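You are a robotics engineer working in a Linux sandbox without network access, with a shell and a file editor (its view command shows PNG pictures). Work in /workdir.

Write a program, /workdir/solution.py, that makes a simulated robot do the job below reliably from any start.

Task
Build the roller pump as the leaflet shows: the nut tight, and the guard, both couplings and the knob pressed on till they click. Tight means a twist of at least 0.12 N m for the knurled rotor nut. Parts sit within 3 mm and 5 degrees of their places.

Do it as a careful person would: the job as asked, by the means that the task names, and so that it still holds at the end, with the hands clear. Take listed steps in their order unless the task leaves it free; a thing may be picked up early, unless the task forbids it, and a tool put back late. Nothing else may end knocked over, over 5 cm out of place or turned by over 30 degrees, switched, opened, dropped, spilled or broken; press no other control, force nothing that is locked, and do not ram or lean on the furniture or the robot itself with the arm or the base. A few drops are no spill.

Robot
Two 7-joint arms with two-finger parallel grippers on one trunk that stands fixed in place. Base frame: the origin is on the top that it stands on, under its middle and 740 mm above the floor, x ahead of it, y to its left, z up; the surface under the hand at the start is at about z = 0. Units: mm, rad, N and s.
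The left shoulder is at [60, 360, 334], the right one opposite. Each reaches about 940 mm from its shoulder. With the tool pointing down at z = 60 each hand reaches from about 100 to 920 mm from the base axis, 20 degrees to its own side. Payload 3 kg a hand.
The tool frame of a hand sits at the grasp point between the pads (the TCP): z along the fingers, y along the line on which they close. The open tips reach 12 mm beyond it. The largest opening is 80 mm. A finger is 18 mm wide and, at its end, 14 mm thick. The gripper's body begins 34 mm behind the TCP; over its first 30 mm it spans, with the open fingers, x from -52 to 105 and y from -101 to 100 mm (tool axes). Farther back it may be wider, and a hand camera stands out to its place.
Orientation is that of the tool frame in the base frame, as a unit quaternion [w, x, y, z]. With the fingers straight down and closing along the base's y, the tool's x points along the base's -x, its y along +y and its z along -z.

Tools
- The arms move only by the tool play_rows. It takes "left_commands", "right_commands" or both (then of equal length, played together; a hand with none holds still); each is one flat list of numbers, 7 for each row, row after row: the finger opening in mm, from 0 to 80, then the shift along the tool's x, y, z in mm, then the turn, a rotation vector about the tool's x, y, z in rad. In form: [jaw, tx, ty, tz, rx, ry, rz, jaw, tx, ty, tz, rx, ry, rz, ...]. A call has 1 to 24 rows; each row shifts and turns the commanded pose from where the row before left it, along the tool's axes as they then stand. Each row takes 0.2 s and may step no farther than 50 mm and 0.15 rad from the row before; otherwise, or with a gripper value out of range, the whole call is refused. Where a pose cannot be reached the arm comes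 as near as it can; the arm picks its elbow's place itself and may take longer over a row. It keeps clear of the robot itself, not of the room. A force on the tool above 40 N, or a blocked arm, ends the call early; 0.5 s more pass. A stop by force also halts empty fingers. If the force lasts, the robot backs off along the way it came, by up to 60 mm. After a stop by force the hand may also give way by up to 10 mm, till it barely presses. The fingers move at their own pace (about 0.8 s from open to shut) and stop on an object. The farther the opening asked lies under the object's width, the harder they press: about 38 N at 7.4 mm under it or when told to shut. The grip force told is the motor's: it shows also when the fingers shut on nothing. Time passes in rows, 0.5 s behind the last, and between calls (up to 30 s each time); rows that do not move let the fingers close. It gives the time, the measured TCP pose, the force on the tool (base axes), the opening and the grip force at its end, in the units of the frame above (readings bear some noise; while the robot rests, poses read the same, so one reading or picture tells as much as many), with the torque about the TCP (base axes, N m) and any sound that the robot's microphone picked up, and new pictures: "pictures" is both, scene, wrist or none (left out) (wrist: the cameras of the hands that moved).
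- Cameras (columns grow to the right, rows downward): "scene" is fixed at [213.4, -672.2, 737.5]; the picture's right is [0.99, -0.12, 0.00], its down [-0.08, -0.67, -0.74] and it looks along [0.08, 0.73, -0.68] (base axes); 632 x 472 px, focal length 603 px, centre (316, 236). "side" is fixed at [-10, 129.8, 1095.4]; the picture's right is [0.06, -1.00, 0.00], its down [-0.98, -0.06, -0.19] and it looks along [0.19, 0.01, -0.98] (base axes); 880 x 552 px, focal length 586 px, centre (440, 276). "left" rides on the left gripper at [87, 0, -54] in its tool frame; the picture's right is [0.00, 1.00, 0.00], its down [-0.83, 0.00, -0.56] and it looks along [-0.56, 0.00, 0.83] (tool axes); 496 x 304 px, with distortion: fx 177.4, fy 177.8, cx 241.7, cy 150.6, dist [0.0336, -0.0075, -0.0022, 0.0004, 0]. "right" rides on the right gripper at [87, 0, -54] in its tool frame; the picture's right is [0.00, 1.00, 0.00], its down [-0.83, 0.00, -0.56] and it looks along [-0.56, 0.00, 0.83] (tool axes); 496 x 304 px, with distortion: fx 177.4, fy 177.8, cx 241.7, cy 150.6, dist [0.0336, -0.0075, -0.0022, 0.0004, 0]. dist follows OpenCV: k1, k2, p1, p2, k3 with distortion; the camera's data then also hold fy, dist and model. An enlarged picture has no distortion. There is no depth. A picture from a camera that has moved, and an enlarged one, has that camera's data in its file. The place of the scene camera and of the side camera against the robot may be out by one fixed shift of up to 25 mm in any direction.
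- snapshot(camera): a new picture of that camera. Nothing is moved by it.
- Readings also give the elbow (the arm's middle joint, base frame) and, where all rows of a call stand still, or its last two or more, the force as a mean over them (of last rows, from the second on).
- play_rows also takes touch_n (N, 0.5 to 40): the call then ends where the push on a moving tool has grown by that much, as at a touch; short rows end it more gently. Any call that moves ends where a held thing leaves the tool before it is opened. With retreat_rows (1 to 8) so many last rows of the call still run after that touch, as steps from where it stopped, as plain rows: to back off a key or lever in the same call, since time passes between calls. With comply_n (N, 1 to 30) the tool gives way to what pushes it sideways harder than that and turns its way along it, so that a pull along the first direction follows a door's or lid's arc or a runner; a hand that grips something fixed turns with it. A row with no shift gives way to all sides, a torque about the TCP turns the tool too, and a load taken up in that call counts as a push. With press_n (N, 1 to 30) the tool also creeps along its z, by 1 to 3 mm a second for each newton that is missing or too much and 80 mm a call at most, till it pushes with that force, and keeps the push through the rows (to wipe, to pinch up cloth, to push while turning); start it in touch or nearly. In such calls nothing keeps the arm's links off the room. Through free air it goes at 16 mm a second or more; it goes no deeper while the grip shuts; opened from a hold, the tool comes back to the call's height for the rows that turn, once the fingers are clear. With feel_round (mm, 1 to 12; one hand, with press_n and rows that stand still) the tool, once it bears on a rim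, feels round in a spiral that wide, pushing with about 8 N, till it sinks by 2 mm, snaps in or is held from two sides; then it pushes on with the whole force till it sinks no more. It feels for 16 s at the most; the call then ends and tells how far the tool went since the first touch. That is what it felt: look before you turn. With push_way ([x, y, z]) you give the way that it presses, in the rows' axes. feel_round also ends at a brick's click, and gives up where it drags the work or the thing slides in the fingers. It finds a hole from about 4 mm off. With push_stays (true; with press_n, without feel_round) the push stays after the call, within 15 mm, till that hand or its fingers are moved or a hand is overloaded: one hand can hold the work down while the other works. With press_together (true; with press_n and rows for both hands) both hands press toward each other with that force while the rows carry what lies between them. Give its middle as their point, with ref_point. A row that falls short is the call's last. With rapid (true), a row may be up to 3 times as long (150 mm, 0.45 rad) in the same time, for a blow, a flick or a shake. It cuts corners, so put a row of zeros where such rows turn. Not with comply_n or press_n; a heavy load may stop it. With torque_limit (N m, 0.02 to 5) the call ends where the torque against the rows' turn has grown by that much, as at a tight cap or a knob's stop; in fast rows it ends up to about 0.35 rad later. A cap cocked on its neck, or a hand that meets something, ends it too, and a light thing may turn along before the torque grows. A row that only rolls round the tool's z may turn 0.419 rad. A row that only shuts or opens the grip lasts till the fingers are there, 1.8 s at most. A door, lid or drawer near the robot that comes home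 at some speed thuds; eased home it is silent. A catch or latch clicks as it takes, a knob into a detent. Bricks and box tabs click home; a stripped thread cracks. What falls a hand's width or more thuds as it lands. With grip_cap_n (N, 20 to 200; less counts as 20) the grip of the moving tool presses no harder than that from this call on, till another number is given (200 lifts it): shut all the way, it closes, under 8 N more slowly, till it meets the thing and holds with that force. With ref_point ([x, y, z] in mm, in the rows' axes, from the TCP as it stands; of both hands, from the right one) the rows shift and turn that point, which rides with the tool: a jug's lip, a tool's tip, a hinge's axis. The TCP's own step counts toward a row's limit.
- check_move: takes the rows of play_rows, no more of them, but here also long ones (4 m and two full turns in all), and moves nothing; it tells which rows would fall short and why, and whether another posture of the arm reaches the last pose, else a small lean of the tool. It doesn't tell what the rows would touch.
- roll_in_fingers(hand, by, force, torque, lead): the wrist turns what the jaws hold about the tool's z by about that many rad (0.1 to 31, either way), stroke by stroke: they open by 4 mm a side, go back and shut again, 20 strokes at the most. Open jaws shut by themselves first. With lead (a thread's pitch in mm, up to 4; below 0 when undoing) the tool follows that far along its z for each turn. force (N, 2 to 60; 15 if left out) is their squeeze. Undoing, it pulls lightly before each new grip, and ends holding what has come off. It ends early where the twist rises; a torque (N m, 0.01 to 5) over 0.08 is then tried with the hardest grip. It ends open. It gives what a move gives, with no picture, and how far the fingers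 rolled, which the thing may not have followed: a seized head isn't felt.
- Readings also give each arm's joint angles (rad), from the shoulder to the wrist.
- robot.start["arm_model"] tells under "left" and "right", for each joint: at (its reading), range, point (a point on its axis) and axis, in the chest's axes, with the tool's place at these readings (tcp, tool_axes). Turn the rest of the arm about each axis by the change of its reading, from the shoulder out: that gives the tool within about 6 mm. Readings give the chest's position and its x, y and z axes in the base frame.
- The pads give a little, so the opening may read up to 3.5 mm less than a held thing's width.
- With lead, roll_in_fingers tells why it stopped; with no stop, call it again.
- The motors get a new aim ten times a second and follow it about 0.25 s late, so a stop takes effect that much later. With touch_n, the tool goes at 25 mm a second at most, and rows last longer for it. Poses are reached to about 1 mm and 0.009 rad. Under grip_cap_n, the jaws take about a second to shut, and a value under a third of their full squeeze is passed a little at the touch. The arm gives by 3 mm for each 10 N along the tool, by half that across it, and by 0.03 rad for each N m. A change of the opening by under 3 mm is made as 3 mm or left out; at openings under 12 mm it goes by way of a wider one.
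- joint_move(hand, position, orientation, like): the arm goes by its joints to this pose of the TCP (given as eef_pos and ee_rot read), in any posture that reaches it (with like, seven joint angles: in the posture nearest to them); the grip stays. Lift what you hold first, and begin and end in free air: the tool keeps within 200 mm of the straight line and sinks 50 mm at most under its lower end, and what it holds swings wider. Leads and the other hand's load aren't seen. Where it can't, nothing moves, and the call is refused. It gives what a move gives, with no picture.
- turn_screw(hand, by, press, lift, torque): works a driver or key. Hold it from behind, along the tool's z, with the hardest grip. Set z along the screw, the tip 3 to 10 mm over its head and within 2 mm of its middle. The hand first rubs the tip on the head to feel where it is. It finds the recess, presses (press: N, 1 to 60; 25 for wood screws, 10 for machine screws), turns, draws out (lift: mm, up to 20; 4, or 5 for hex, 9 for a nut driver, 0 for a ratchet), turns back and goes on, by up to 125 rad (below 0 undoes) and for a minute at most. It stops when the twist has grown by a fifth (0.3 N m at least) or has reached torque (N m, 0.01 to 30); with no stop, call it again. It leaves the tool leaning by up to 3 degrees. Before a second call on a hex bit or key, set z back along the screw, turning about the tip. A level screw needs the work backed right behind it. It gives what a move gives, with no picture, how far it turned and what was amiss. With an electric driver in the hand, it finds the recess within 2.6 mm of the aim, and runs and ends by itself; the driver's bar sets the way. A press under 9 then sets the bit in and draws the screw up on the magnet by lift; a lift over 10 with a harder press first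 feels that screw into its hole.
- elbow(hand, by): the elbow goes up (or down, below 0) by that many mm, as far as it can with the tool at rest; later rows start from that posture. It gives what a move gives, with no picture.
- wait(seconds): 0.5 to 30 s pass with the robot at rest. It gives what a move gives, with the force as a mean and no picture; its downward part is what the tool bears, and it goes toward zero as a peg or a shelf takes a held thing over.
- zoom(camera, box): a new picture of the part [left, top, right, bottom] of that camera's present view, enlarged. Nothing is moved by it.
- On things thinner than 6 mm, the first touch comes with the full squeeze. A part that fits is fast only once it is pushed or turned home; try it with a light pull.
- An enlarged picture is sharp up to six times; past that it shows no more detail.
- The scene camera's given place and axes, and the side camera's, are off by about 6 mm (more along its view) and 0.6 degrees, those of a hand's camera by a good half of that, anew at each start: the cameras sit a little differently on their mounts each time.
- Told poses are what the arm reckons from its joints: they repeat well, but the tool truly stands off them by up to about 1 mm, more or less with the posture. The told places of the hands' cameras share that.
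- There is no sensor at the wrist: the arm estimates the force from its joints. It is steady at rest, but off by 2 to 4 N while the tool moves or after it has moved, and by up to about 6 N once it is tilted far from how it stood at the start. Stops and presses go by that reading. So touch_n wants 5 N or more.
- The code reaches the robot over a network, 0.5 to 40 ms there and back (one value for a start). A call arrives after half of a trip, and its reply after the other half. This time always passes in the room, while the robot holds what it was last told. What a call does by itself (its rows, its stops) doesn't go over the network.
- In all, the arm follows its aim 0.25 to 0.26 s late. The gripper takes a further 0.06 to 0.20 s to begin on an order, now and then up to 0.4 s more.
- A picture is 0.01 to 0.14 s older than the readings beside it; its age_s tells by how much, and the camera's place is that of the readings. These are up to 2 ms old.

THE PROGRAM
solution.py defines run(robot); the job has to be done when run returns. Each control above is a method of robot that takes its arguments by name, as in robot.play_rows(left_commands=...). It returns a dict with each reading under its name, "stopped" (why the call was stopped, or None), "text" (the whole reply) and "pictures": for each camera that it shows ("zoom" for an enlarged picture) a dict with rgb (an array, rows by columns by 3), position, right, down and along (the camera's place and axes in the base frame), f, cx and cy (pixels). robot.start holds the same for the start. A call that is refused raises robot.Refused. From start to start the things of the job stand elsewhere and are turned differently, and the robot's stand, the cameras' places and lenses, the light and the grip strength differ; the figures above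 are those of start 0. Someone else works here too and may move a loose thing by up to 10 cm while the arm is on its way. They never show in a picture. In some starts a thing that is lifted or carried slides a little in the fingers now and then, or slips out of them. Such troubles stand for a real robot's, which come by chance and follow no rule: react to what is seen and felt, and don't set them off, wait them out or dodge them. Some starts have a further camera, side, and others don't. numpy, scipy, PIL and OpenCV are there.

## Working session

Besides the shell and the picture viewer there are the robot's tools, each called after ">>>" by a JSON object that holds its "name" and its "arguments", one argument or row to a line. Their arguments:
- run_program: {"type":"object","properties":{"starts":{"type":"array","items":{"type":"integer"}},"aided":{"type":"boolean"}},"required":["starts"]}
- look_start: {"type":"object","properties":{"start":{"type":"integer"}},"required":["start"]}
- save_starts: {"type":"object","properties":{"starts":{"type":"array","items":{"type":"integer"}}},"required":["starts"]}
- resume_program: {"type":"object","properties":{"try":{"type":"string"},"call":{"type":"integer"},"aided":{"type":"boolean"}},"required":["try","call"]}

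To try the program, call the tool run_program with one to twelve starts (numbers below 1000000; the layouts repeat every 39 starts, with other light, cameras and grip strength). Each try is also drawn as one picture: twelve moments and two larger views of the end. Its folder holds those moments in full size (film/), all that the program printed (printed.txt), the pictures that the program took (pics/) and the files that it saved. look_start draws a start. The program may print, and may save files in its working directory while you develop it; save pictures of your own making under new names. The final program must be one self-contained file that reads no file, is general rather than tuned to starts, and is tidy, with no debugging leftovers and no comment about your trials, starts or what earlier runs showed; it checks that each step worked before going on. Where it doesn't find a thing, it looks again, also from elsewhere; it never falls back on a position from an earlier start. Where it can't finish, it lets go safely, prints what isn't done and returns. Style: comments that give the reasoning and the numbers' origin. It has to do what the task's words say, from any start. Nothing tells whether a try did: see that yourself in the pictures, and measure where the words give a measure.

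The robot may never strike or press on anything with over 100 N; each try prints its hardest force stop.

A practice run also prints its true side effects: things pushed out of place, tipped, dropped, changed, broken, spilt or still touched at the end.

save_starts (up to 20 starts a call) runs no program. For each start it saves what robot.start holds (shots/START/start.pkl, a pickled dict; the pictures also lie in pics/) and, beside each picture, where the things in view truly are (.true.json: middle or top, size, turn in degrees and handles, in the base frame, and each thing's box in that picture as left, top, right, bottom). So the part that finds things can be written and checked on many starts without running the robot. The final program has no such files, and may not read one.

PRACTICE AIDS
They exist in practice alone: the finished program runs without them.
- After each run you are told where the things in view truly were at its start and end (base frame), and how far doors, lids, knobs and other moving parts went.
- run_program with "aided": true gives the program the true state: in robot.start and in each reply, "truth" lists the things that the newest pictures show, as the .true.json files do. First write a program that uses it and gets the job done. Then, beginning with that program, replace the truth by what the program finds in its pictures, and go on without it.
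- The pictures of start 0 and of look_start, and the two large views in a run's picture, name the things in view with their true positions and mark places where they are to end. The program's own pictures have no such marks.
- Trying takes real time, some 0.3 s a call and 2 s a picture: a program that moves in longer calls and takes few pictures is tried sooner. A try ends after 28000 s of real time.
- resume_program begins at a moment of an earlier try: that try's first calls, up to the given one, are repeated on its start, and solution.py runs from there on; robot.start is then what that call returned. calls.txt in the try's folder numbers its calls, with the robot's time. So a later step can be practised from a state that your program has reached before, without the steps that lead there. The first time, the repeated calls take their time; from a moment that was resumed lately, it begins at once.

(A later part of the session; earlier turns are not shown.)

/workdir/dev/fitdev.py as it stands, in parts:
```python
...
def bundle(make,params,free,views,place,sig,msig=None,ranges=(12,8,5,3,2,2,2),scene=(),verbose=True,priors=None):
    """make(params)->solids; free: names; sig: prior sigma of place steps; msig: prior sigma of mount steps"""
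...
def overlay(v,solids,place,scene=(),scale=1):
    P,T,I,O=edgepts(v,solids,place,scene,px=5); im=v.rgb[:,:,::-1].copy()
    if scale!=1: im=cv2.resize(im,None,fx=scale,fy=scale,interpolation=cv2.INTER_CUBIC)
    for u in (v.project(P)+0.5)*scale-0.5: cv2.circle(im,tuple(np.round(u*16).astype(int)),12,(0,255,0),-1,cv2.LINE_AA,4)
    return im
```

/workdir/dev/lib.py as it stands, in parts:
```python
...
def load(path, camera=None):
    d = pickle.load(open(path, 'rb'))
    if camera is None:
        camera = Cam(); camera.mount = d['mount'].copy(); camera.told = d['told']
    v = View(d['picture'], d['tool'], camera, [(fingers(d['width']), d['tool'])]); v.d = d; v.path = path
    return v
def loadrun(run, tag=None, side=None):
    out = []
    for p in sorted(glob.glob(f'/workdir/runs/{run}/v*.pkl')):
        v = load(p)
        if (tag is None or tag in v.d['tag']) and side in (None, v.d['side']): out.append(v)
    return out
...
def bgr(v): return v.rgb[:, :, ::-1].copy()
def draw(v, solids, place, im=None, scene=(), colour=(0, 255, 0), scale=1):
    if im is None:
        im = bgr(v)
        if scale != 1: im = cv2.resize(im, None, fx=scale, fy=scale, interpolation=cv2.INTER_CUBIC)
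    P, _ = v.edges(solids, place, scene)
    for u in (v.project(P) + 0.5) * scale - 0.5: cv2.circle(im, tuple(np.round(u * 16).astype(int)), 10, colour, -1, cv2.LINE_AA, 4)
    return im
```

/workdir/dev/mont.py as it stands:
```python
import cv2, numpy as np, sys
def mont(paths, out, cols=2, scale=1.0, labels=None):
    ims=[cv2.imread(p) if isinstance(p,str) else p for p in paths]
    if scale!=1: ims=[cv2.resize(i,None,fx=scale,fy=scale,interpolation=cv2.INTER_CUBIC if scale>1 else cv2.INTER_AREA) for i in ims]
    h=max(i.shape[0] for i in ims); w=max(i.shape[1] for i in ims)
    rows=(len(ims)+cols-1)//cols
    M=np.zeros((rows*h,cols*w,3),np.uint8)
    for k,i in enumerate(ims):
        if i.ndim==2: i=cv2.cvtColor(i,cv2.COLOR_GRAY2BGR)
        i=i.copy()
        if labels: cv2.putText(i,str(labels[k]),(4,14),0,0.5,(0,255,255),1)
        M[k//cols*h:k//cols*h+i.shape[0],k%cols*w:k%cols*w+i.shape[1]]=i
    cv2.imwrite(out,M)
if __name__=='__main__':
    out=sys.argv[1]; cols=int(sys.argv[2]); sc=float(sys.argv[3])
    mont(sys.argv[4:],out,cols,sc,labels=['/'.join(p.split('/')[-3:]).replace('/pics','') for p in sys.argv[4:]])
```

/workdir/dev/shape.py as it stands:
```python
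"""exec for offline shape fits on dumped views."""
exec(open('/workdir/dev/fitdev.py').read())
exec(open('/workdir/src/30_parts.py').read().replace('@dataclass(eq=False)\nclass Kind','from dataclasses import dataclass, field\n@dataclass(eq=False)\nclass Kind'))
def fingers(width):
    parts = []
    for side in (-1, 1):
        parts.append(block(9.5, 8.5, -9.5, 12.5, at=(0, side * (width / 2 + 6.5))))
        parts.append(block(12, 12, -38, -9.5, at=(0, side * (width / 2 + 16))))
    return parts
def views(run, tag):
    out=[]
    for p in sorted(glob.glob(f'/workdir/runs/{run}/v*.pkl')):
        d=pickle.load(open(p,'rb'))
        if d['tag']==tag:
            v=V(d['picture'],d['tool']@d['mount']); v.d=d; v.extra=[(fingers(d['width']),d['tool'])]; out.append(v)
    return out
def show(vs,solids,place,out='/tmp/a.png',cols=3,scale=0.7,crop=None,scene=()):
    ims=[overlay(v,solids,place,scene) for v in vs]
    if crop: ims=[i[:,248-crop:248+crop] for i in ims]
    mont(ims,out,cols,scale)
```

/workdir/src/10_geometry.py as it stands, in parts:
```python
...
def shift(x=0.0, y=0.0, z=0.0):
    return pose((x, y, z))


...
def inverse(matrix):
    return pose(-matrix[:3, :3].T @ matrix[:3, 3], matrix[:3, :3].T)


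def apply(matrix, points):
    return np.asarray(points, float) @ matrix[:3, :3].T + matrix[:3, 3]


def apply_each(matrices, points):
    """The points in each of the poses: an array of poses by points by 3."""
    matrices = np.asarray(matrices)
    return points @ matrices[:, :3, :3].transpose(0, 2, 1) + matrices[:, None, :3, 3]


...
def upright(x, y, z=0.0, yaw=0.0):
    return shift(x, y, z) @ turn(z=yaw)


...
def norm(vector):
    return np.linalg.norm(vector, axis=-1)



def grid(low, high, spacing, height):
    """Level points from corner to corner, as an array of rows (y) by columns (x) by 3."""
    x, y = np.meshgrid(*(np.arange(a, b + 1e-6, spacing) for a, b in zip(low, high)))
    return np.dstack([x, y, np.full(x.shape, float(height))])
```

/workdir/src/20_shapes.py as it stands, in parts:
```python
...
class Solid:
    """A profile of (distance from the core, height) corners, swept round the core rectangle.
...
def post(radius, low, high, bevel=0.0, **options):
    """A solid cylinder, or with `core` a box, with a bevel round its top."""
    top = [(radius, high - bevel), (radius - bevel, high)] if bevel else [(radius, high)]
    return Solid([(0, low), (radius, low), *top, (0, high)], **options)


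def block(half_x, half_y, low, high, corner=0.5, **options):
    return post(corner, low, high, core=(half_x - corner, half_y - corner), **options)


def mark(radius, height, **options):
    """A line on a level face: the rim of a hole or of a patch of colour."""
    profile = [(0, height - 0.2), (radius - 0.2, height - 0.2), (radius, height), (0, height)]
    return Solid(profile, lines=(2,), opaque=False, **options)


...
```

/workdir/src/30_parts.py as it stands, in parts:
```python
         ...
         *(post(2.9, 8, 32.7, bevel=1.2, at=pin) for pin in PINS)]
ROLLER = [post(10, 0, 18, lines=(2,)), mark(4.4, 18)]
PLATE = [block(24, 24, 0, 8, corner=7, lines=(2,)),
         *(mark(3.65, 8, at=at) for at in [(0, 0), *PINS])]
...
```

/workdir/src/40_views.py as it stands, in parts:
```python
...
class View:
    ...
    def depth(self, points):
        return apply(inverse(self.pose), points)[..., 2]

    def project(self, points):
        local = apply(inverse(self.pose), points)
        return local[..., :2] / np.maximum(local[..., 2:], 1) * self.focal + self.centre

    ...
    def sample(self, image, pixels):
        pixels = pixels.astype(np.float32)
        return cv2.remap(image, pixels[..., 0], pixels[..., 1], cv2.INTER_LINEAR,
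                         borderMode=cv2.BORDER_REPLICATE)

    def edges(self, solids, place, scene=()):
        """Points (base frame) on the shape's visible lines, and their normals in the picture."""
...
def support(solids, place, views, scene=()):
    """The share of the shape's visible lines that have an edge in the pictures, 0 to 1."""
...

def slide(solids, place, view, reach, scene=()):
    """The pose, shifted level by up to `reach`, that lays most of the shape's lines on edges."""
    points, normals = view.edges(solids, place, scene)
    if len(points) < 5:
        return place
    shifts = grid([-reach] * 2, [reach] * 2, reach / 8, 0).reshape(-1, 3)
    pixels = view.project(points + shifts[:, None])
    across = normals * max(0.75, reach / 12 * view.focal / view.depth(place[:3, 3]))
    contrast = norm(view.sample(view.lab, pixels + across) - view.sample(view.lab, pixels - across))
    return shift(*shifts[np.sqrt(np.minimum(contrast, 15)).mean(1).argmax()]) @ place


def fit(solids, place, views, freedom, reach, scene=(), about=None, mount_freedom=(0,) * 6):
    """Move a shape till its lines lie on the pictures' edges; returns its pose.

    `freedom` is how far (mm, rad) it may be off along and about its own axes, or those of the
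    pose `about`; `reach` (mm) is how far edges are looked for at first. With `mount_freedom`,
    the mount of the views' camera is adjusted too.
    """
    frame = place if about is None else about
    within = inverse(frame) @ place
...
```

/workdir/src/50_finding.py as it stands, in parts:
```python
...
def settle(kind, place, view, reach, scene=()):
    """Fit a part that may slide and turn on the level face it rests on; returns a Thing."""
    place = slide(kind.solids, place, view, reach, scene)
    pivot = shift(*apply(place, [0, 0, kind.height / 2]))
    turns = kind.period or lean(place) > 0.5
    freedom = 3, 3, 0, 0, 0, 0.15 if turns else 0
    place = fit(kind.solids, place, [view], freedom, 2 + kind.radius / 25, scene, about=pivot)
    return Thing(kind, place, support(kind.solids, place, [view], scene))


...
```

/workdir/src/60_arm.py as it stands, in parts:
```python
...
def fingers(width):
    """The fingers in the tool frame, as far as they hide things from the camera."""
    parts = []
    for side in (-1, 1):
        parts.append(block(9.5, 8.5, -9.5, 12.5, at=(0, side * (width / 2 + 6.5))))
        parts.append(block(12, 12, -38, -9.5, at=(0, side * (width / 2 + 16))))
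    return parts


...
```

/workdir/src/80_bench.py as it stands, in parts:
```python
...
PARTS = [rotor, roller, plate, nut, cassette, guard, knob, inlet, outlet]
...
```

>>> {"name": "run_program", "arguments": {
  "starts": [18]
}}

```text
start 18: the program ran to its end; ended at 83 s after 80 calls; force stops 0; side effects: none; picture: runs/022_start18/film.png
truly, at the start (base frame, mm): pump rotor middle [339.0, 247.0, 16.0], turned 129.0 degrees; nylon roller middle [330.0, 126.0, 9.0], turned 169.0 degrees; nylon roller middle [141.0, -31.0, 9.0], turned -136.0 degrees; nylon roller middle [439.0, 300.0, 9.0], turned -150.0 degrees; nylon roller middle [180.0, -91.0, 9.0], turned -159.0 degrees; rotor plate middle [399.0, 137.0, 4.0], turned -29.0 degrees; hose cassette middle [404.0, -25.0, 25.0], turned 98.0 degrees; knurled rotor nut middle [258.0, 129.0, 7.0], turned 86.0 degrees; rotor guard middle [405.0, -203.0, 12.0], turned -116.0 degrees; inlet coupling middle [469.0, -307.0, 9.0], turned -7.0 degrees; outlet coupling middle [512.0, -369.0, 9.0], turned 110.0 degrees; speed knob middle [354.0, -378.0, 9.0], turned -11.0 degrees; pump leaflet middle [615.0, -46.0, 133.0], turned -89.0 degrees; thumb nut middle [360.0, 455.0, 9.0], turned 90.0 degrees; thumb nut middle [360.0, 520.0, 9.0], turned 90.0 degrees; reading knob middle [435.0, 540.0, 9.0], turned 90.0 degrees
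truly, at the end (base frame, mm): pump rotor middle [339.0, 247.0, 16.0], turned 129.0 degrees; nylon roller middle [330.0, 126.0, 9.0], turned 169.0 degrees; nylon roller middle [141.0, -31.0, 9.0], turned -136.0 degrees; nylon roller middle [439.0, 300.0, 9.0], turned -150.0 degrees; nylon roller middle [180.0, -91.0, 9.0], turned -159.0 degrees; rotor plate middle [399.0, 137.0, 4.0], turned -29.0 degrees; hose cassette middle [404.0, -25.0, 25.0], turned 98.0 degrees; knurled rotor nut middle [258.0, 129.0, 7.0], turned 86.0 degrees; rotor guard middle [405.0, -203.0, 12.0], turned -116.0 degrees; inlet coupling middle [469.0, -307.0, 9.0], turned -7.0 degrees; outlet coupling middle [512.0, -369.0, 9.0], turned 110.0 degrees; speed knob middle [354.0, -378.0, 9.0], turned -11.0 degrees; pump leaflet middle [615.0, -46.0, 133.0], turned -89.0 degrees; thumb nut middle [360.0, 455.0, 9.0], turned 90.0 degrees; thumb nut middle [360.0, 520.0, 9.0], turned 90.0 degrees; reading knob middle [435.0, 540.0, 9.0], turned 90.0 degrees
```

```bash
cd /workdir && cat $(ls -d runs/* | tail -1)/log.txt | cut -c1-150
```

```text
[6s v0] 0 wait [-0.16 -0.56 -0.4  -0.16 -0.46 -0.2  -0.16 -0.46 -0.2  -0.16 -0.46 -0.2 ] pic [-0.51 -0.3  -0.3 ]
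[9s v0] 0 iter [ 0.14  0.34 -0.4   0.24  0.24  0.7   0.44 -0.76 -0.4  -0.66  0.04  0.7   0.24  0.14 -0.4 ]
[13s v0] 0 down [[ 0.34  0.04  0.34  0.34  0.24  0.34  0.34  0.24]
 [ 0.44  0.24  0.24  0.24  0.24  0.14  0.44  0.64]
 [-0.4   0.1  -0.7  -0.2  -0.9  -0.3  -0.2   0.1 ]]
[19s v0] 1 wait [ 0.08 -0.69 -0.6   0.18 -0.59 -0.3   0.18 -0.59 -0.4   0.18 -0.59 -0.4 ] pic [ 0.36  0.51 -0.39]
[22s v0] 1 iter [-0.02  0.11 -0.5  -0.12 -0.09  0.6  -0.02  0.21 -0.5   0.08  0.01  0.4   0.08 -0.09 -0.7 ]
[26s v0] 1 down [[ 0.08  0.38  0.38  0.28  0.08  0.08  0.18  0.18]
 [-0.19  0.21  0.41  0.31 -0.09  0.01  0.31  0.21]
 [-0.3  -0.2  -0.2   0.2  -0.6  -0.2   0.   -0.7 ]]
[31s v0] 2 wait [ 0.47 -0.11 -1.    0.47 -0.11 -0.8   0.47 -0.11 -0.8   0.47 -0.11 -0.8 ] pic [ 0.58  0.35 -0.23]
[35s v0] 2 iter [-0.43 -0.31 -0.9   0.17  0.19  0.5   0.17  0.19  0.5   0.17  0.19 -0.4  -0.53 -0.81 -0.1 ]
[39s v0] 2 down [[-0.23 -0.33 -0.33 -0.33 -0.23 -0.33 -0.23 -0.13]
 [-0.71 -0.41 -0.61 -0.61 -0.41 -0.51 -0.61 -0.31]
 [ 0.1   0.2   0.5  -0.2   0.1  -0.3   0.1   0.2 ]]
[45s v0] 3 wait [-0.21 -0.25 -1.3  -0.21 -0.25 -1.   -0.21 -0.25 -1.1  -0.21 -0.25 -1.1 ] pic [-0.34  0.17 -0.08]
[47s v0] 3 iter [ 0.09 -0.35  0.1   0.09 -0.35  0.   -0.11  0.85  0.1  -0.11 -0.45  0.   -0.11 -0.45  0.  ]
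[51s v0] 3 down [[-0.11  0.29  0.19  0.39  0.29 -0.01  0.19  0.59]
 [-0.35 -0.05 -0.15  0.15  0.25  0.35  0.35  0.55]
 [-0.2  -0.2  -0.1   0.2  -0.7  -0.2  -0.2   0.  ]]
```

```bash
cd /workdir
cat > /tmp/m.py <<'E'
exec(open('/workdir/dev/lib.py').read())
ims=[]
vs=loadrun('016_start37','plate')
for v in vs:
    print(v.path[-8:],v.d['tag'],v.d['width'])
    if v.d['tag'].split()[0] in('gripped','gate'): ims.append(draw(v,PLATE,v.tool@v.d['hold']))
vs=loadrun('016_start18','roller')
for v in vs[:10]:
    if v.d['tag'].split()[0] in('gripped','gate'): ims.append(draw(v,ROLLER,v.tool@v.d['hold']))
mont(ims[:6],'/tmp/a.png',3,0.8)
E
python3 /tmp/m.py
```

```text
v049.pkl pick plate 60.1
v050.pkl pick plate 60.1
v051.pkl gripped plate 47.5
v052.pkl gate plate 47.2
v053.pkl gate plate 47.2
v054.pkl check plate 78.5
```

View /tmp/a.png

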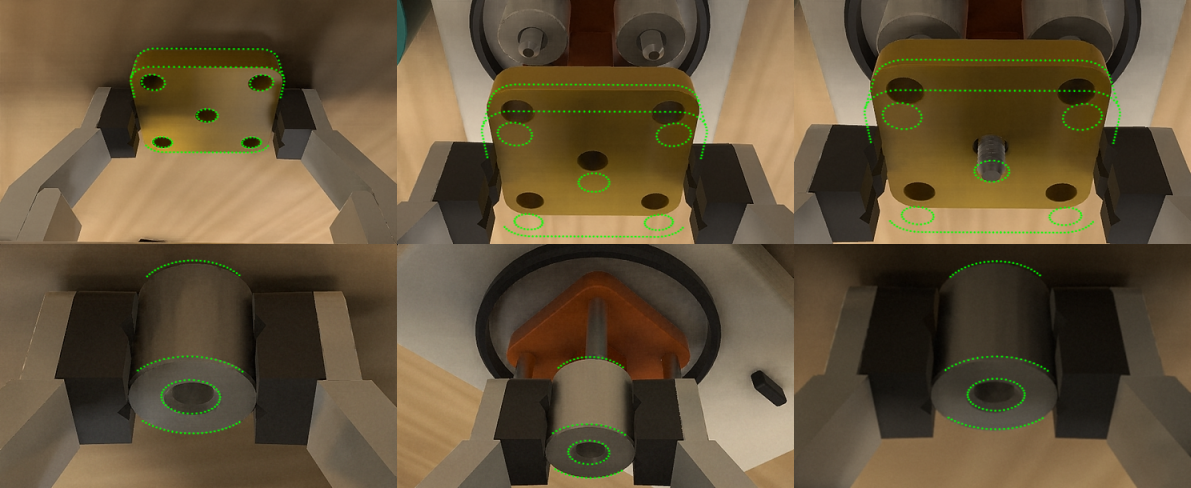

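```bash
cd /workdir && python3 - <<'E'
p='src/30_parts.py'; s=open(p).read()
s=s.replace("ROLLER = [post(10, 0, 18, lines=(2,)), mark(4.4, 18)]","ROLLER = [Solid([(3.3, 0), (10, 0), (10, 18), (4.4, 18), (3.3, 16.9)], lines=(2, 3, 4))]")
open(p,'w').write(s)
p='src/60_arm.py'; s=open(p).read()
s=s.replace("block(9.5, 8.5, -9.5, 12.5, at=(0, side * (width / 2 + 6.5)))","block(9.5, 7.5, -9.5, 12.5, at=(0, side * (width / 2 + 7.3)))")
open(p,'w').write(s)
E
cat > dev/t_hold.py <<'E'
exec(open('/workdir/dev/lib.py').read())
K={k.name:k for k in PARTS}
for run in sys.argv[2:]:
    vs=loadrun(run); k=0
    for i,v in enumerate(vs):
        if v.d['tag'].startswith('gripped') and sys.argv[1] in v.d['tag']:
            kind=K[v.d['tag'][8:]]; a,b,g=vs[i-2],vs[i-1],vs[i+1]
            P=b.d['place']; tn=0.03 if kind.period else 0
            f=lambda views,P,fr,**o: fit(kind.solids,P,views,fr,1.5,**o)
            P2=f([a,b],P,(1,1,1,0,0,tn),about=shift(*P[:3,3])); H=inverse(b.tool)@P2
            out=[]
            for w in (v,g):
                H0=shift(y=-H[1,3])@H
                for fr in ((3,.3,3,.005,.02,.005),(0.3,.3,3,.005,.005,.005)):
                    Q=f([w],w.tool@H0,fr,about=w.tool@shift(*H0[:3,3])); out+=[(inverse(w.tool)@Q)[[0,2],3]-H[[0,2],3]]
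                out+=[round(support(kind.solids,Q,[w]),2)]
            print(v.path[-8:-4],kind.name,'hold',H[:3,3],'z',P2[2,3].round(2),[round(support(kind.solids,P2,[w]),2) for w in (a,b)],*out)
E
python3 dev/t_hold.py "" 016_start18 016_start37
```

```text
v025 rotor hold [ 0.49  0.35 21.52] z 0.18 [0.9, 0.68] [-0.3   0.59] [-0.    0.59] 0.69 [-0.81  0.65] [-0.05 -0.1 ] 0.79
v031 roller hold [ 0.12  0.22 14.75] z 0.05 [0.76, 0.57] [-1.96  1.01] [-0.02 -0.  ] 0.49 [-1.5   0.77] [-0.03 -0.69] 0.49
v036 roller hold [-1.22 -0.06 14.81] z -0.21 [0.52, 0.59] [-0.34  0.09] [-0.09 -0.14] 0.59 [-0.76  0.22] [-0.02 -0.45] 0.59
v041 roller hold [-0.64 -0.4  14.97] z -0.27 [0.74, 0.0] [-0.25 -0.04] [-0.   -0.16] 0.05 [-1.1   0.93] [-0.02 -0.15] 0.53
v046 roller hold [-0.11 -0.54 15.68] z -0.58 [0.79, 0.67] [-1.6   0.78] [-0.09 -0.57] 0.47 [-1.42  0.68] [-0.03 -0.37] 0.53
v051 plate hold [ 0.82 -0.16 13.72] z 0.28 [0.99, 0.96] [ 0.32 -0.19] [ 0.07 -0.04] 0.91 [-0.08 -0.06] [-0.04 -0.09] 0.95
v057 nut hold [ 0.15  0.13 14.71] z 0.19 [0.66, 0.47] [-0.81  0.34] [-0.   -0.09] 0.34 [-0.4   0.12] [-0.03 -0.12] 0.55
v025 rotor hold [ 0.61 -0.65 21.16] z 0.54 [0.93, 0.51] [-0.68  0.09] [-0.08 -0.71] 0.77 [-0.74  0.06] [-0.07 -0.6 ] 0.83
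v031 roller hold [-0.15  0.49 15.33] z -0.03 [0.76, 0.57] [-0.72  0.6 ] [-0.01 -0.11] 0.48 [-0.39  0.5 ] [0.   0.03] 0.63
v036 roller hold [-0.34 -0.44 14.32] z 0.38 [0.44, 0.63] [-0.33  0.06] [-0.06 -0.27] 0.66 [-0.49  0.12] [-0.03 -0.33] 0.72
v041 roller hold [-0.32 -0.43 15.26] z -0.05 [0.77, 0.51] [-1.01  0.4 ] [-0.07 -0.22] 0.51 [-1.36  0.6 ] [-0.04 -0.41] 0.45
v046 roller hold [ 0.71  0.4  15.14] z 0.26 [0.75, 0.55] [-1.03  0.39] [-0.03 -0.58] 0.41 [-1.3   0.53] [-0.04 -0.59] 0.48
v051 plate hold [ 0.58 -0.02 12.1 ] z 1.3 [1.0, 0.87] [-0.34  0.02] [-0.08 -0.14] 0.95 [-1.47 -0.34] [-0.01 -0.11] 0.06
v057 nut hold [ 0.21  0.59 15.48] z -0.18 [0.71, 0.53] [ 0.01 -0.09] [ 0.01 -0.09] 0.59 [-0.29  0.15] [-0.01 -0.01] 0.47
```

```bash
cd /workdir && cat > /tmp/m.py <<'E'
exec(open('/workdir/dev/lib.py').read())
ims=[]
for run,n in (('016_start18',34),('016_start18',35),('016_start18',40),('016_start37',34),('016_start18',30),('016_start18',42)):
    v=load(f'runs/{run}/v{n:03d}.pkl'); P=v.d['place']
    if n==34: P=load(f'runs/{run}/v035.pkl').d['place']
    if n==42: P=v.tool@v.d['hold']
    c=v.project(apply(P,[0,0,9])).astype(int); r=int(18*v.focal/v.depth(P[:3,3]))
    im=draw(v,ROLLER,P,scale=2); raw=cv2.resize(bgr(v),None,fx=2,fy=2,interpolation=cv2.INTER_CUBIC)
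    for i in (raw,im): ims.append(cv2.resize(cv2.getRectSubPix(i,(4*r,4*r),(2.*c[0],2.*c[1])),(200,200),interpolation=cv2.INTER_AREA))
mont(ims[0::2]+ims[1::2],'/tmp/a.png',6,1)
E
python3 /tmp/m.py
```

```text
(no output)
```

View /tmp/a.png

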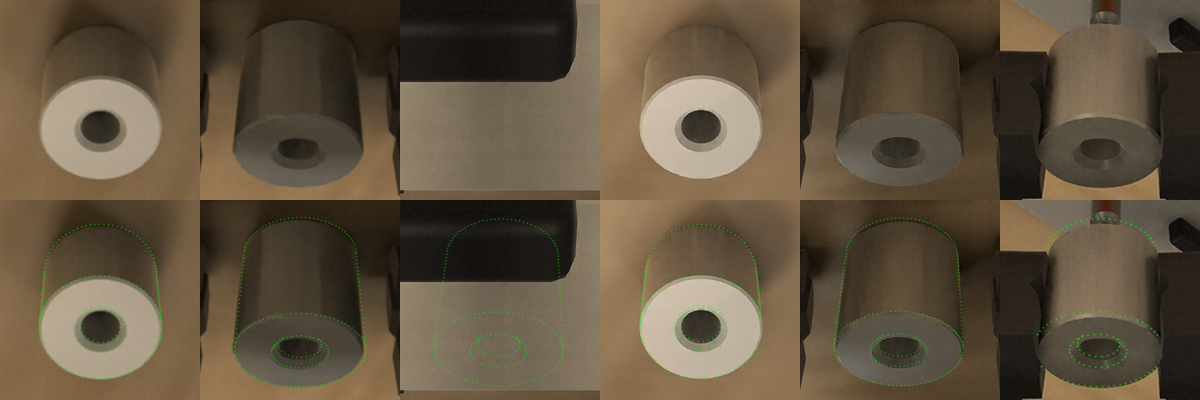

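```bash
cd /workdir && cat > /tmp/m.py <<'E'
exec(open('/workdir/dev/shape.py').read())
vs=views('015_start12','roller'); P=upright(414.165,202.213,0.1)
mk=lambda p:[Solid([(p['b'],0),(p['r']-0.4,0),(p['r'],0.4),(p['r'],p['hs']),(p['rt'],p['h']),(p['c'],p['h']),(p['b'],p['bh'])],lines=(4,5,6))]
p,P=bundle(mk,dict(r=10,hs=17.6,rt=9.6,h=18,c=4.4,b=3.3,bh=16.9),['r','hs','rt','h','c','b','bh'],vs,P,[1,1,0,0,0,0],ranges=(4,3,3,2,2,2,2))
ims=[overlay(v,mk(p),P,scale=2)[100:540,300:700] for v in vs[:3]]
mont(ims,'/tmp/a.png',3,0.9)
E
python3 /tmp/m.py
```

```text
place [414.18  202.162   0.1  ] yaw 0.0 lean 0.0 mount [0. 0. 0.] [0. 0. 0.]
{'r': (10.01, 0.01), 'hs': (17.6, 3.0), 'rt': (10.01, 0.01), 'h': (18.07, 0.03), 'c': (4.28, 0.02), 'b': (3.21, 0.02), 'bh': (17.44, 0.05)}
200:0.82/0.71 193:0.78/0.75 200:0.78/0.69 192:0.59/0.91 202:1.13/0.57
```

View /tmp/a.png

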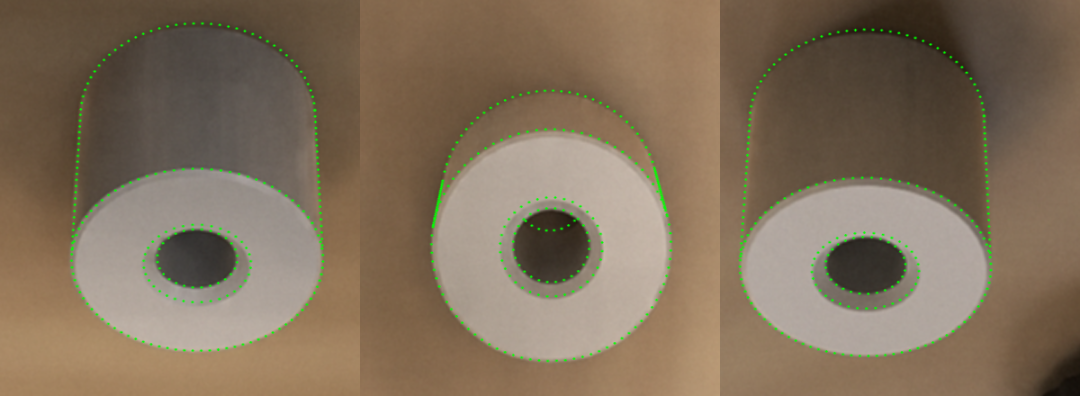

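```bash
cd /workdir && python3 - <<'E'
p='src/30_parts.py'; s=open(p).read()
s=s.replace("ROLLER = [Solid([(3.3, 0), (10, 0), (10, 18), (4.4, 18), (3.3, 16.9)], lines=(2, 3, 4))]","""ROLLER = [Solid([(3.2, 0), (9.5, 0), (10, 0.5), (10, 17.5), (9.5, 18), (4.3, 18), (3.2, 16.9)],
                lines=(3, 4, 5, 6))]""")
open(p,'w').write(s)
p='dev/t_hold.py'; s=open(p).read()
s=s.replace("P=b.d['place']; tn","P=settle(kind,a.d['place'],a,6).place; P=settle(kind,P,a,1.5).place if len(sys.argv[1])>6 else P; tn").replace("sys.argv[1] in v.d['tag']","sys.argv[1].strip('+') in v.d['tag']")
open(p,'w').write(s)
E
python3 dev/t_hold.py "roller" 016_start18 016_start37; echo;  python3 dev/t_hold.py "roller+" 016_start18 016_start37
```

```text
v031 roller hold [ 0.04  0.25 14.46] z 0.34 [0.82, 0.77] [ 0.17 -0.09] [ 0.03 -0.04] 0.79 [ 0.13 -0.05] [ 0.01 -0.  ] 0.82
v036 roller hold [-0.62  0.01 14.26] z 0.34 [0.73, 0.63] [ 0.69 -0.46] [ 0.06 -0.12] 0.65 [ 0.38 -0.36] [ 0.04 -0.17] 0.72
v041 roller hold [-0.65 -0.39 14.57] z 0.13 [0.79, 0.0] [ 0.16 -0.1 ] [ 0. -0.] 0.04 [0.51 0.19] [0.06 0.46] 0.72
v046 roller hold [-0.11 -0.56 15.32] z -0.22 [0.78, 0.84] [ 0.36 -0.23] [ 0.13 -0.08] 0.84 [ 0.21 -0.13] [ 0.04 -0.  ] 0.72
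v031 roller hold [-0.24  0.47 15.44] z -0.15 [0.76, 0.59] [ 0.9  -0.51] [ 0.1  -0.06] 0.63 [ 1.11 -0.51] [0.04 0.02] 0.65
v036 roller hold [ 0.45 -0.55 13.69] z 1.01 [0.38, 0.82] [ 0.46 -0.4 ] [ 0.15 -0.22] 0.83 [ 0.34 -0.35] [ 0.06 -0.18] 0.84
v041 roller hold [-0.5  -0.44 15.09] z 0.11 [0.75, 0.67] [ 0.74 -0.43] [ 0.11 -0.07] 0.59 [ 0.33 -0.18] [ 0.05 -0.  ] 0.66
v046 roller hold [ 0.54  0.38 14.96] z 0.44 [0.77, 0.75] [ 0.66 -0.41] [ 0.13 -0.12] 0.7 [ 0.41 -0.26] [ 0.05 -0.05] 0.65

v031 roller hold [ 0.04  0.26 14.46] z 0.34 [0.82, 0.77] [ 0.17 -0.09] [ 0.03 -0.04] 0.79 [ 0.13 -0.05] [ 0.01 -0.01] 0.82
v036 roller hold [-0.62  0.   14.26] z 0.34 [0.73, 0.63] [ 0.7  -0.46] [ 0.06 -0.12] 0.66 [ 0.38 -0.37] [ 0.04 -0.18] 0.72
v041 roller hold [-0.64 -0.39 14.57] z 0.13 [0.79, 0.0] [ 0.17 -0.09] [ 0.   -0.01] 0.04 [0.51 0.19] [0.06 0.46] 0.72
v046 roller hold [-0.11 -0.56 15.32] z -0.22 [0.78, 0.83] [ 0.36 -0.23] [ 0.13 -0.08] 0.84 [ 0.21 -0.13] [ 0.04 -0.  ] 0.72
v031 roller hold [-0.24  0.47 15.44] z -0.15 [0.75, 0.58] [ 0.91 -0.51] [ 0.1  -0.06] 0.63 [ 1.11 -0.51] [0.04 0.02] 0.65
v036 roller hold [ 0.46 -0.56 13.68] z 1.02 [0.39, 0.82] [ 0.45 -0.4 ] [ 0.15 -0.22] 0.83 [ 0.33 -0.34] [ 0.06 -0.18] 0.84
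v041 roller hold [-0.5  -0.44 15.09] z 0.11 [0.75, 0.67] [ 0.74 -0.43] [ 0.11 -0.07] 0.59 [ 0.32 -0.17] [ 0.05 -0.  ] 0.67
v046 roller hold [ 0.54  0.38 14.96] z 0.44 [0.77, 0.76] [ 0.66 -0.41] [ 0.13 -0.12] 0.7 [ 0.4  -0.25] [ 0.05 -0.05] 0.64
```

```bash
cd /workdir && python3 - <<'E'
p='src/40_views.py'; s=open(p).read()
a=s.index("def slide("); b=s.index("def fit(")
s=s[:a]+'''def best_of(solids, place, changes, view, blur, scene=()):
    """The pose after that one of the changes (base frame) which lays most lines on edges.

    An edge counts if it lies within `blur` (mm) of the line.
    """
    points, normals = view.edges(solids, place, scene)
    if len(points) < 5:
        return place
    pixels = view.project(apply_each(changes, points))
    across = normals * max(0.75, blur * view.focal / view.depth(place[:3, 3]))
    contrast = norm(view.sample(view.lab, pixels + across) - view.sample(view.lab, pixels - across))
    return changes[np.sqrt(np.minimum(contrast, 15)).mean(1).argmax()] @ place


def slide(solids, place, view, reach, scene=()):
    """The pose, shifted level by up to `reach`, that suits the picture best."""
    for span in (reach, reach / 4):
        shifts = [shift(*way) for way in grid([-span] * 2, [span] * 2, span / 8, 0).reshape(-1, 3)]
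        place = best_of(solids, place, shifts, view, span / 12, scene)
    return place


'''+s[b:]
open(p,'w').write(s)
p='src/50_finding.py'; s=open(p).read()
s=s.replace('''    place = fit(kind.solids, place, [view], freedom, 2 + kind.radius / 25, scene, about=pivot)
''','''    reach = 2 + kind.radius / 25 if turns else 0.6
    place = fit(kind.solids, place, [view], freedom, reach, scene, about=pivot)
''')
open(p,'w').write(s)
E
sed -i 's/fit(kind.solids,P,views,fr,1.5/fit(kind.solids,P,views,fr,float(os.environ.get("R",1.5))/' dev/t_hold.py
python3 dev/t_hold.py "roller" 016_start18 016_start37; echo; R=0.7 python3 dev/t_hold.py "" 016_start18 016_start37
```

```text
v031 roller hold [ 0.04  0.25 14.47] z 0.34 [0.81, 0.76] [ 0.17 -0.1 ] [ 0.03 -0.04] 0.79 [ 0.13 -0.05] [ 0.01 -0.01] 0.82
v036 roller hold [-0.61  0.   14.26] z 0.34 [0.73, 0.63] [ 0.69 -0.46] [ 0.06 -0.12] 0.65 [ 0.38 -0.36] [ 0.04 -0.18] 0.72
v041 roller hold [-0.64 -0.39 14.56] z 0.14 [0.8, 0.0] [ 0.19 -0.1 ] [ 0.   -0.04] 0.04 [0.5  0.19] [0.06 0.46] 0.71
v046 roller hold [-0.11 -0.56 15.32] z -0.22 [0.78, 0.83] [ 0.36 -0.23] [ 0.12 -0.08] 0.84 [ 0.21 -0.13] [ 0.04 -0.  ] 0.72
v031 roller hold [-0.24  0.47 15.45] z -0.15 [0.76, 0.59] [ 0.91 -0.51] [ 0.1  -0.06] 0.62 [ 1.12 -0.51] [0.04 0.02] 0.65
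v036 roller hold [ 0.46 -0.56 13.68] z 1.02 [0.39, 0.82] [ 0.45 -0.4 ] [ 0.15 -0.22] 0.83 [ 0.34 -0.35] [ 0.06 -0.18] 0.84
v041 roller hold [-0.51 -0.43 15.1 ] z 0.11 [0.75, 0.67] [ 0.74 -0.42] [ 0.11 -0.07] 0.59 [ 0.33 -0.17] [ 0.05 -0.  ] 0.66
v046 roller hold [ 0.54  0.38 14.96] z 0.44 [0.77, 0.75] [ 0.66 -0.41] [ 0.13 -0.12] 0.7 [ 0.4  -0.25] [ 0.05 -0.06] 0.65

v025 rotor hold [ 0.48  0.35 21.52] z 0.18 [0.9, 0.68] [-0.29  0.59] [-0.    0.59] 0.69 [-0.82  0.66] [-0.05 -0.1 ] 0.79
v031 roller hold [ 0.04  0.25 14.46] z 0.34 [0.81, 0.77] [ 0.17 -0.09] [ 0.03 -0.04] 0.79 [ 0.13 -0.05] [ 0.01 -0.01] 0.82
v036 roller hold [-0.61  0.02 14.25] z 0.35 [0.73, 0.62] [ 0.68 -0.45] [ 0.06 -0.12] 0.66 [ 0.37 -0.36] [ 0.04 -0.18] 0.72
v041 roller hold [-0.65 -0.39 14.57] z 0.13 [0.79, 0.0] [ 0.18 -0.1 ] [ 0. -0.] 0.04 [0.51 0.19] [0.06 0.46] 0.72
v046 roller hold [-0.11 -0.56 15.32] z -0.22 [0.78, 0.84] [ 0.36 -0.24] [ 0.13 -0.08] 0.84 [ 0.21 -0.13] [ 0.04 -0.  ] 0.72
v051 plate hold [ 0.82 -0.16 13.72] z 0.28 [0.98, 0.96] [ 0.32 -0.2 ] [ 0.07 -0.04] 0.91 [-0.08 -0.06] [-0.04 -0.09] 0.95
v057 nut hold [ 0.15  0.13 14.71] z 0.19 [0.66, 0.48] [-0.76  0.32] [-0.01 -0.09] 0.34 [-0.41  0.13] [-0.03 -0.12] 0.55
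v025 rotor hold [ 0.61 -0.65 21.17] z 0.53 [0.93, 0.51] [-0.67  0.08] [-0.06 -0.12] 0.78 [-0.74  0.07] [-0.08 -0.6 ] 0.83
v031 roller hold [-0.24  0.47 15.44] z -0.15 [0.76, 0.58] [ 0.9  -0.51] [ 0.1  -0.06] 0.63 [ 1.11 -0.51] [0.04 0.02] 0.65
v036 roller hold [ 0.42 -0.55 13.7 ] z 1.0 [0.39, 0.82] [ 0.49 -0.42] [ 0.15 -0.22] 0.83 [ 0.37 -0.37] [ 0.06 -0.18] 0.84
v041 roller hold [-0.51 -0.44 15.1 ] z 0.11 [0.75, 0.67] [ 0.74 -0.43] [ 0.11 -0.07] 0.59 [ 0.33 -0.17] [ 0.05 -0.  ] 0.66
v046 roller hold [ 0.54  0.38 14.96] z 0.44 [0.77, 0.75] [ 0.66 -0.41] [ 0.13 -0.12] 0.7 [ 0.41 -0.25] [ 0.05 -0.05] 0.65
v051 plate hold [ 0.58 -0.02 12.11] z 1.29 [1.0, 0.87] [-0.34  0.02] [-0.08 -0.14] 0.95 [-0.22  0.13] [0.   0.04] 0.05
v057 nut hold [ 0.21  0.59 15.48] z -0.18 [0.72, 0.53] [ 0.   -0.09] [ 0.01 -0.09] 0.59 [-0.29  0.15] [-0.01 -0.01] 0.46
```

```bash
cd /workdir && wc -l src/*.py dev/*.py
```

```text
    10 src/00_head.py
    86 src/10_geometry.py
   152 src/20_shapes.py
    84 src/30_parts.py
   163 src/40_views.py
   163 src/50_finding.py
   190 src/60_arm.py
    78 src/70_planning.py
   124 src/80_bench.py
    58 src/85_grips.py
   206 src/90_job.py
    19 dev/ba1.py
    27 dev/ba2.py
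    25 dev/ba3.py
    74 dev/base.py
    31 dev/build.py
    39 dev/colstat.py
    47 dev/dump.py
    95 dev/fitdev.py
    42 dev/lib.py
    30 dev/mock.py
    16 dev/mont.py
    14 dev/overview.py
    17 dev/resume.py
    20 dev/shape.py
    23 dev/t_find.py
    17 dev/t_hold.py
    21 dev/x_models.py
    21 dev/x_reach.py
    16 dev/x_survey.py
    24 dev/x_under.py
  1932 total
```

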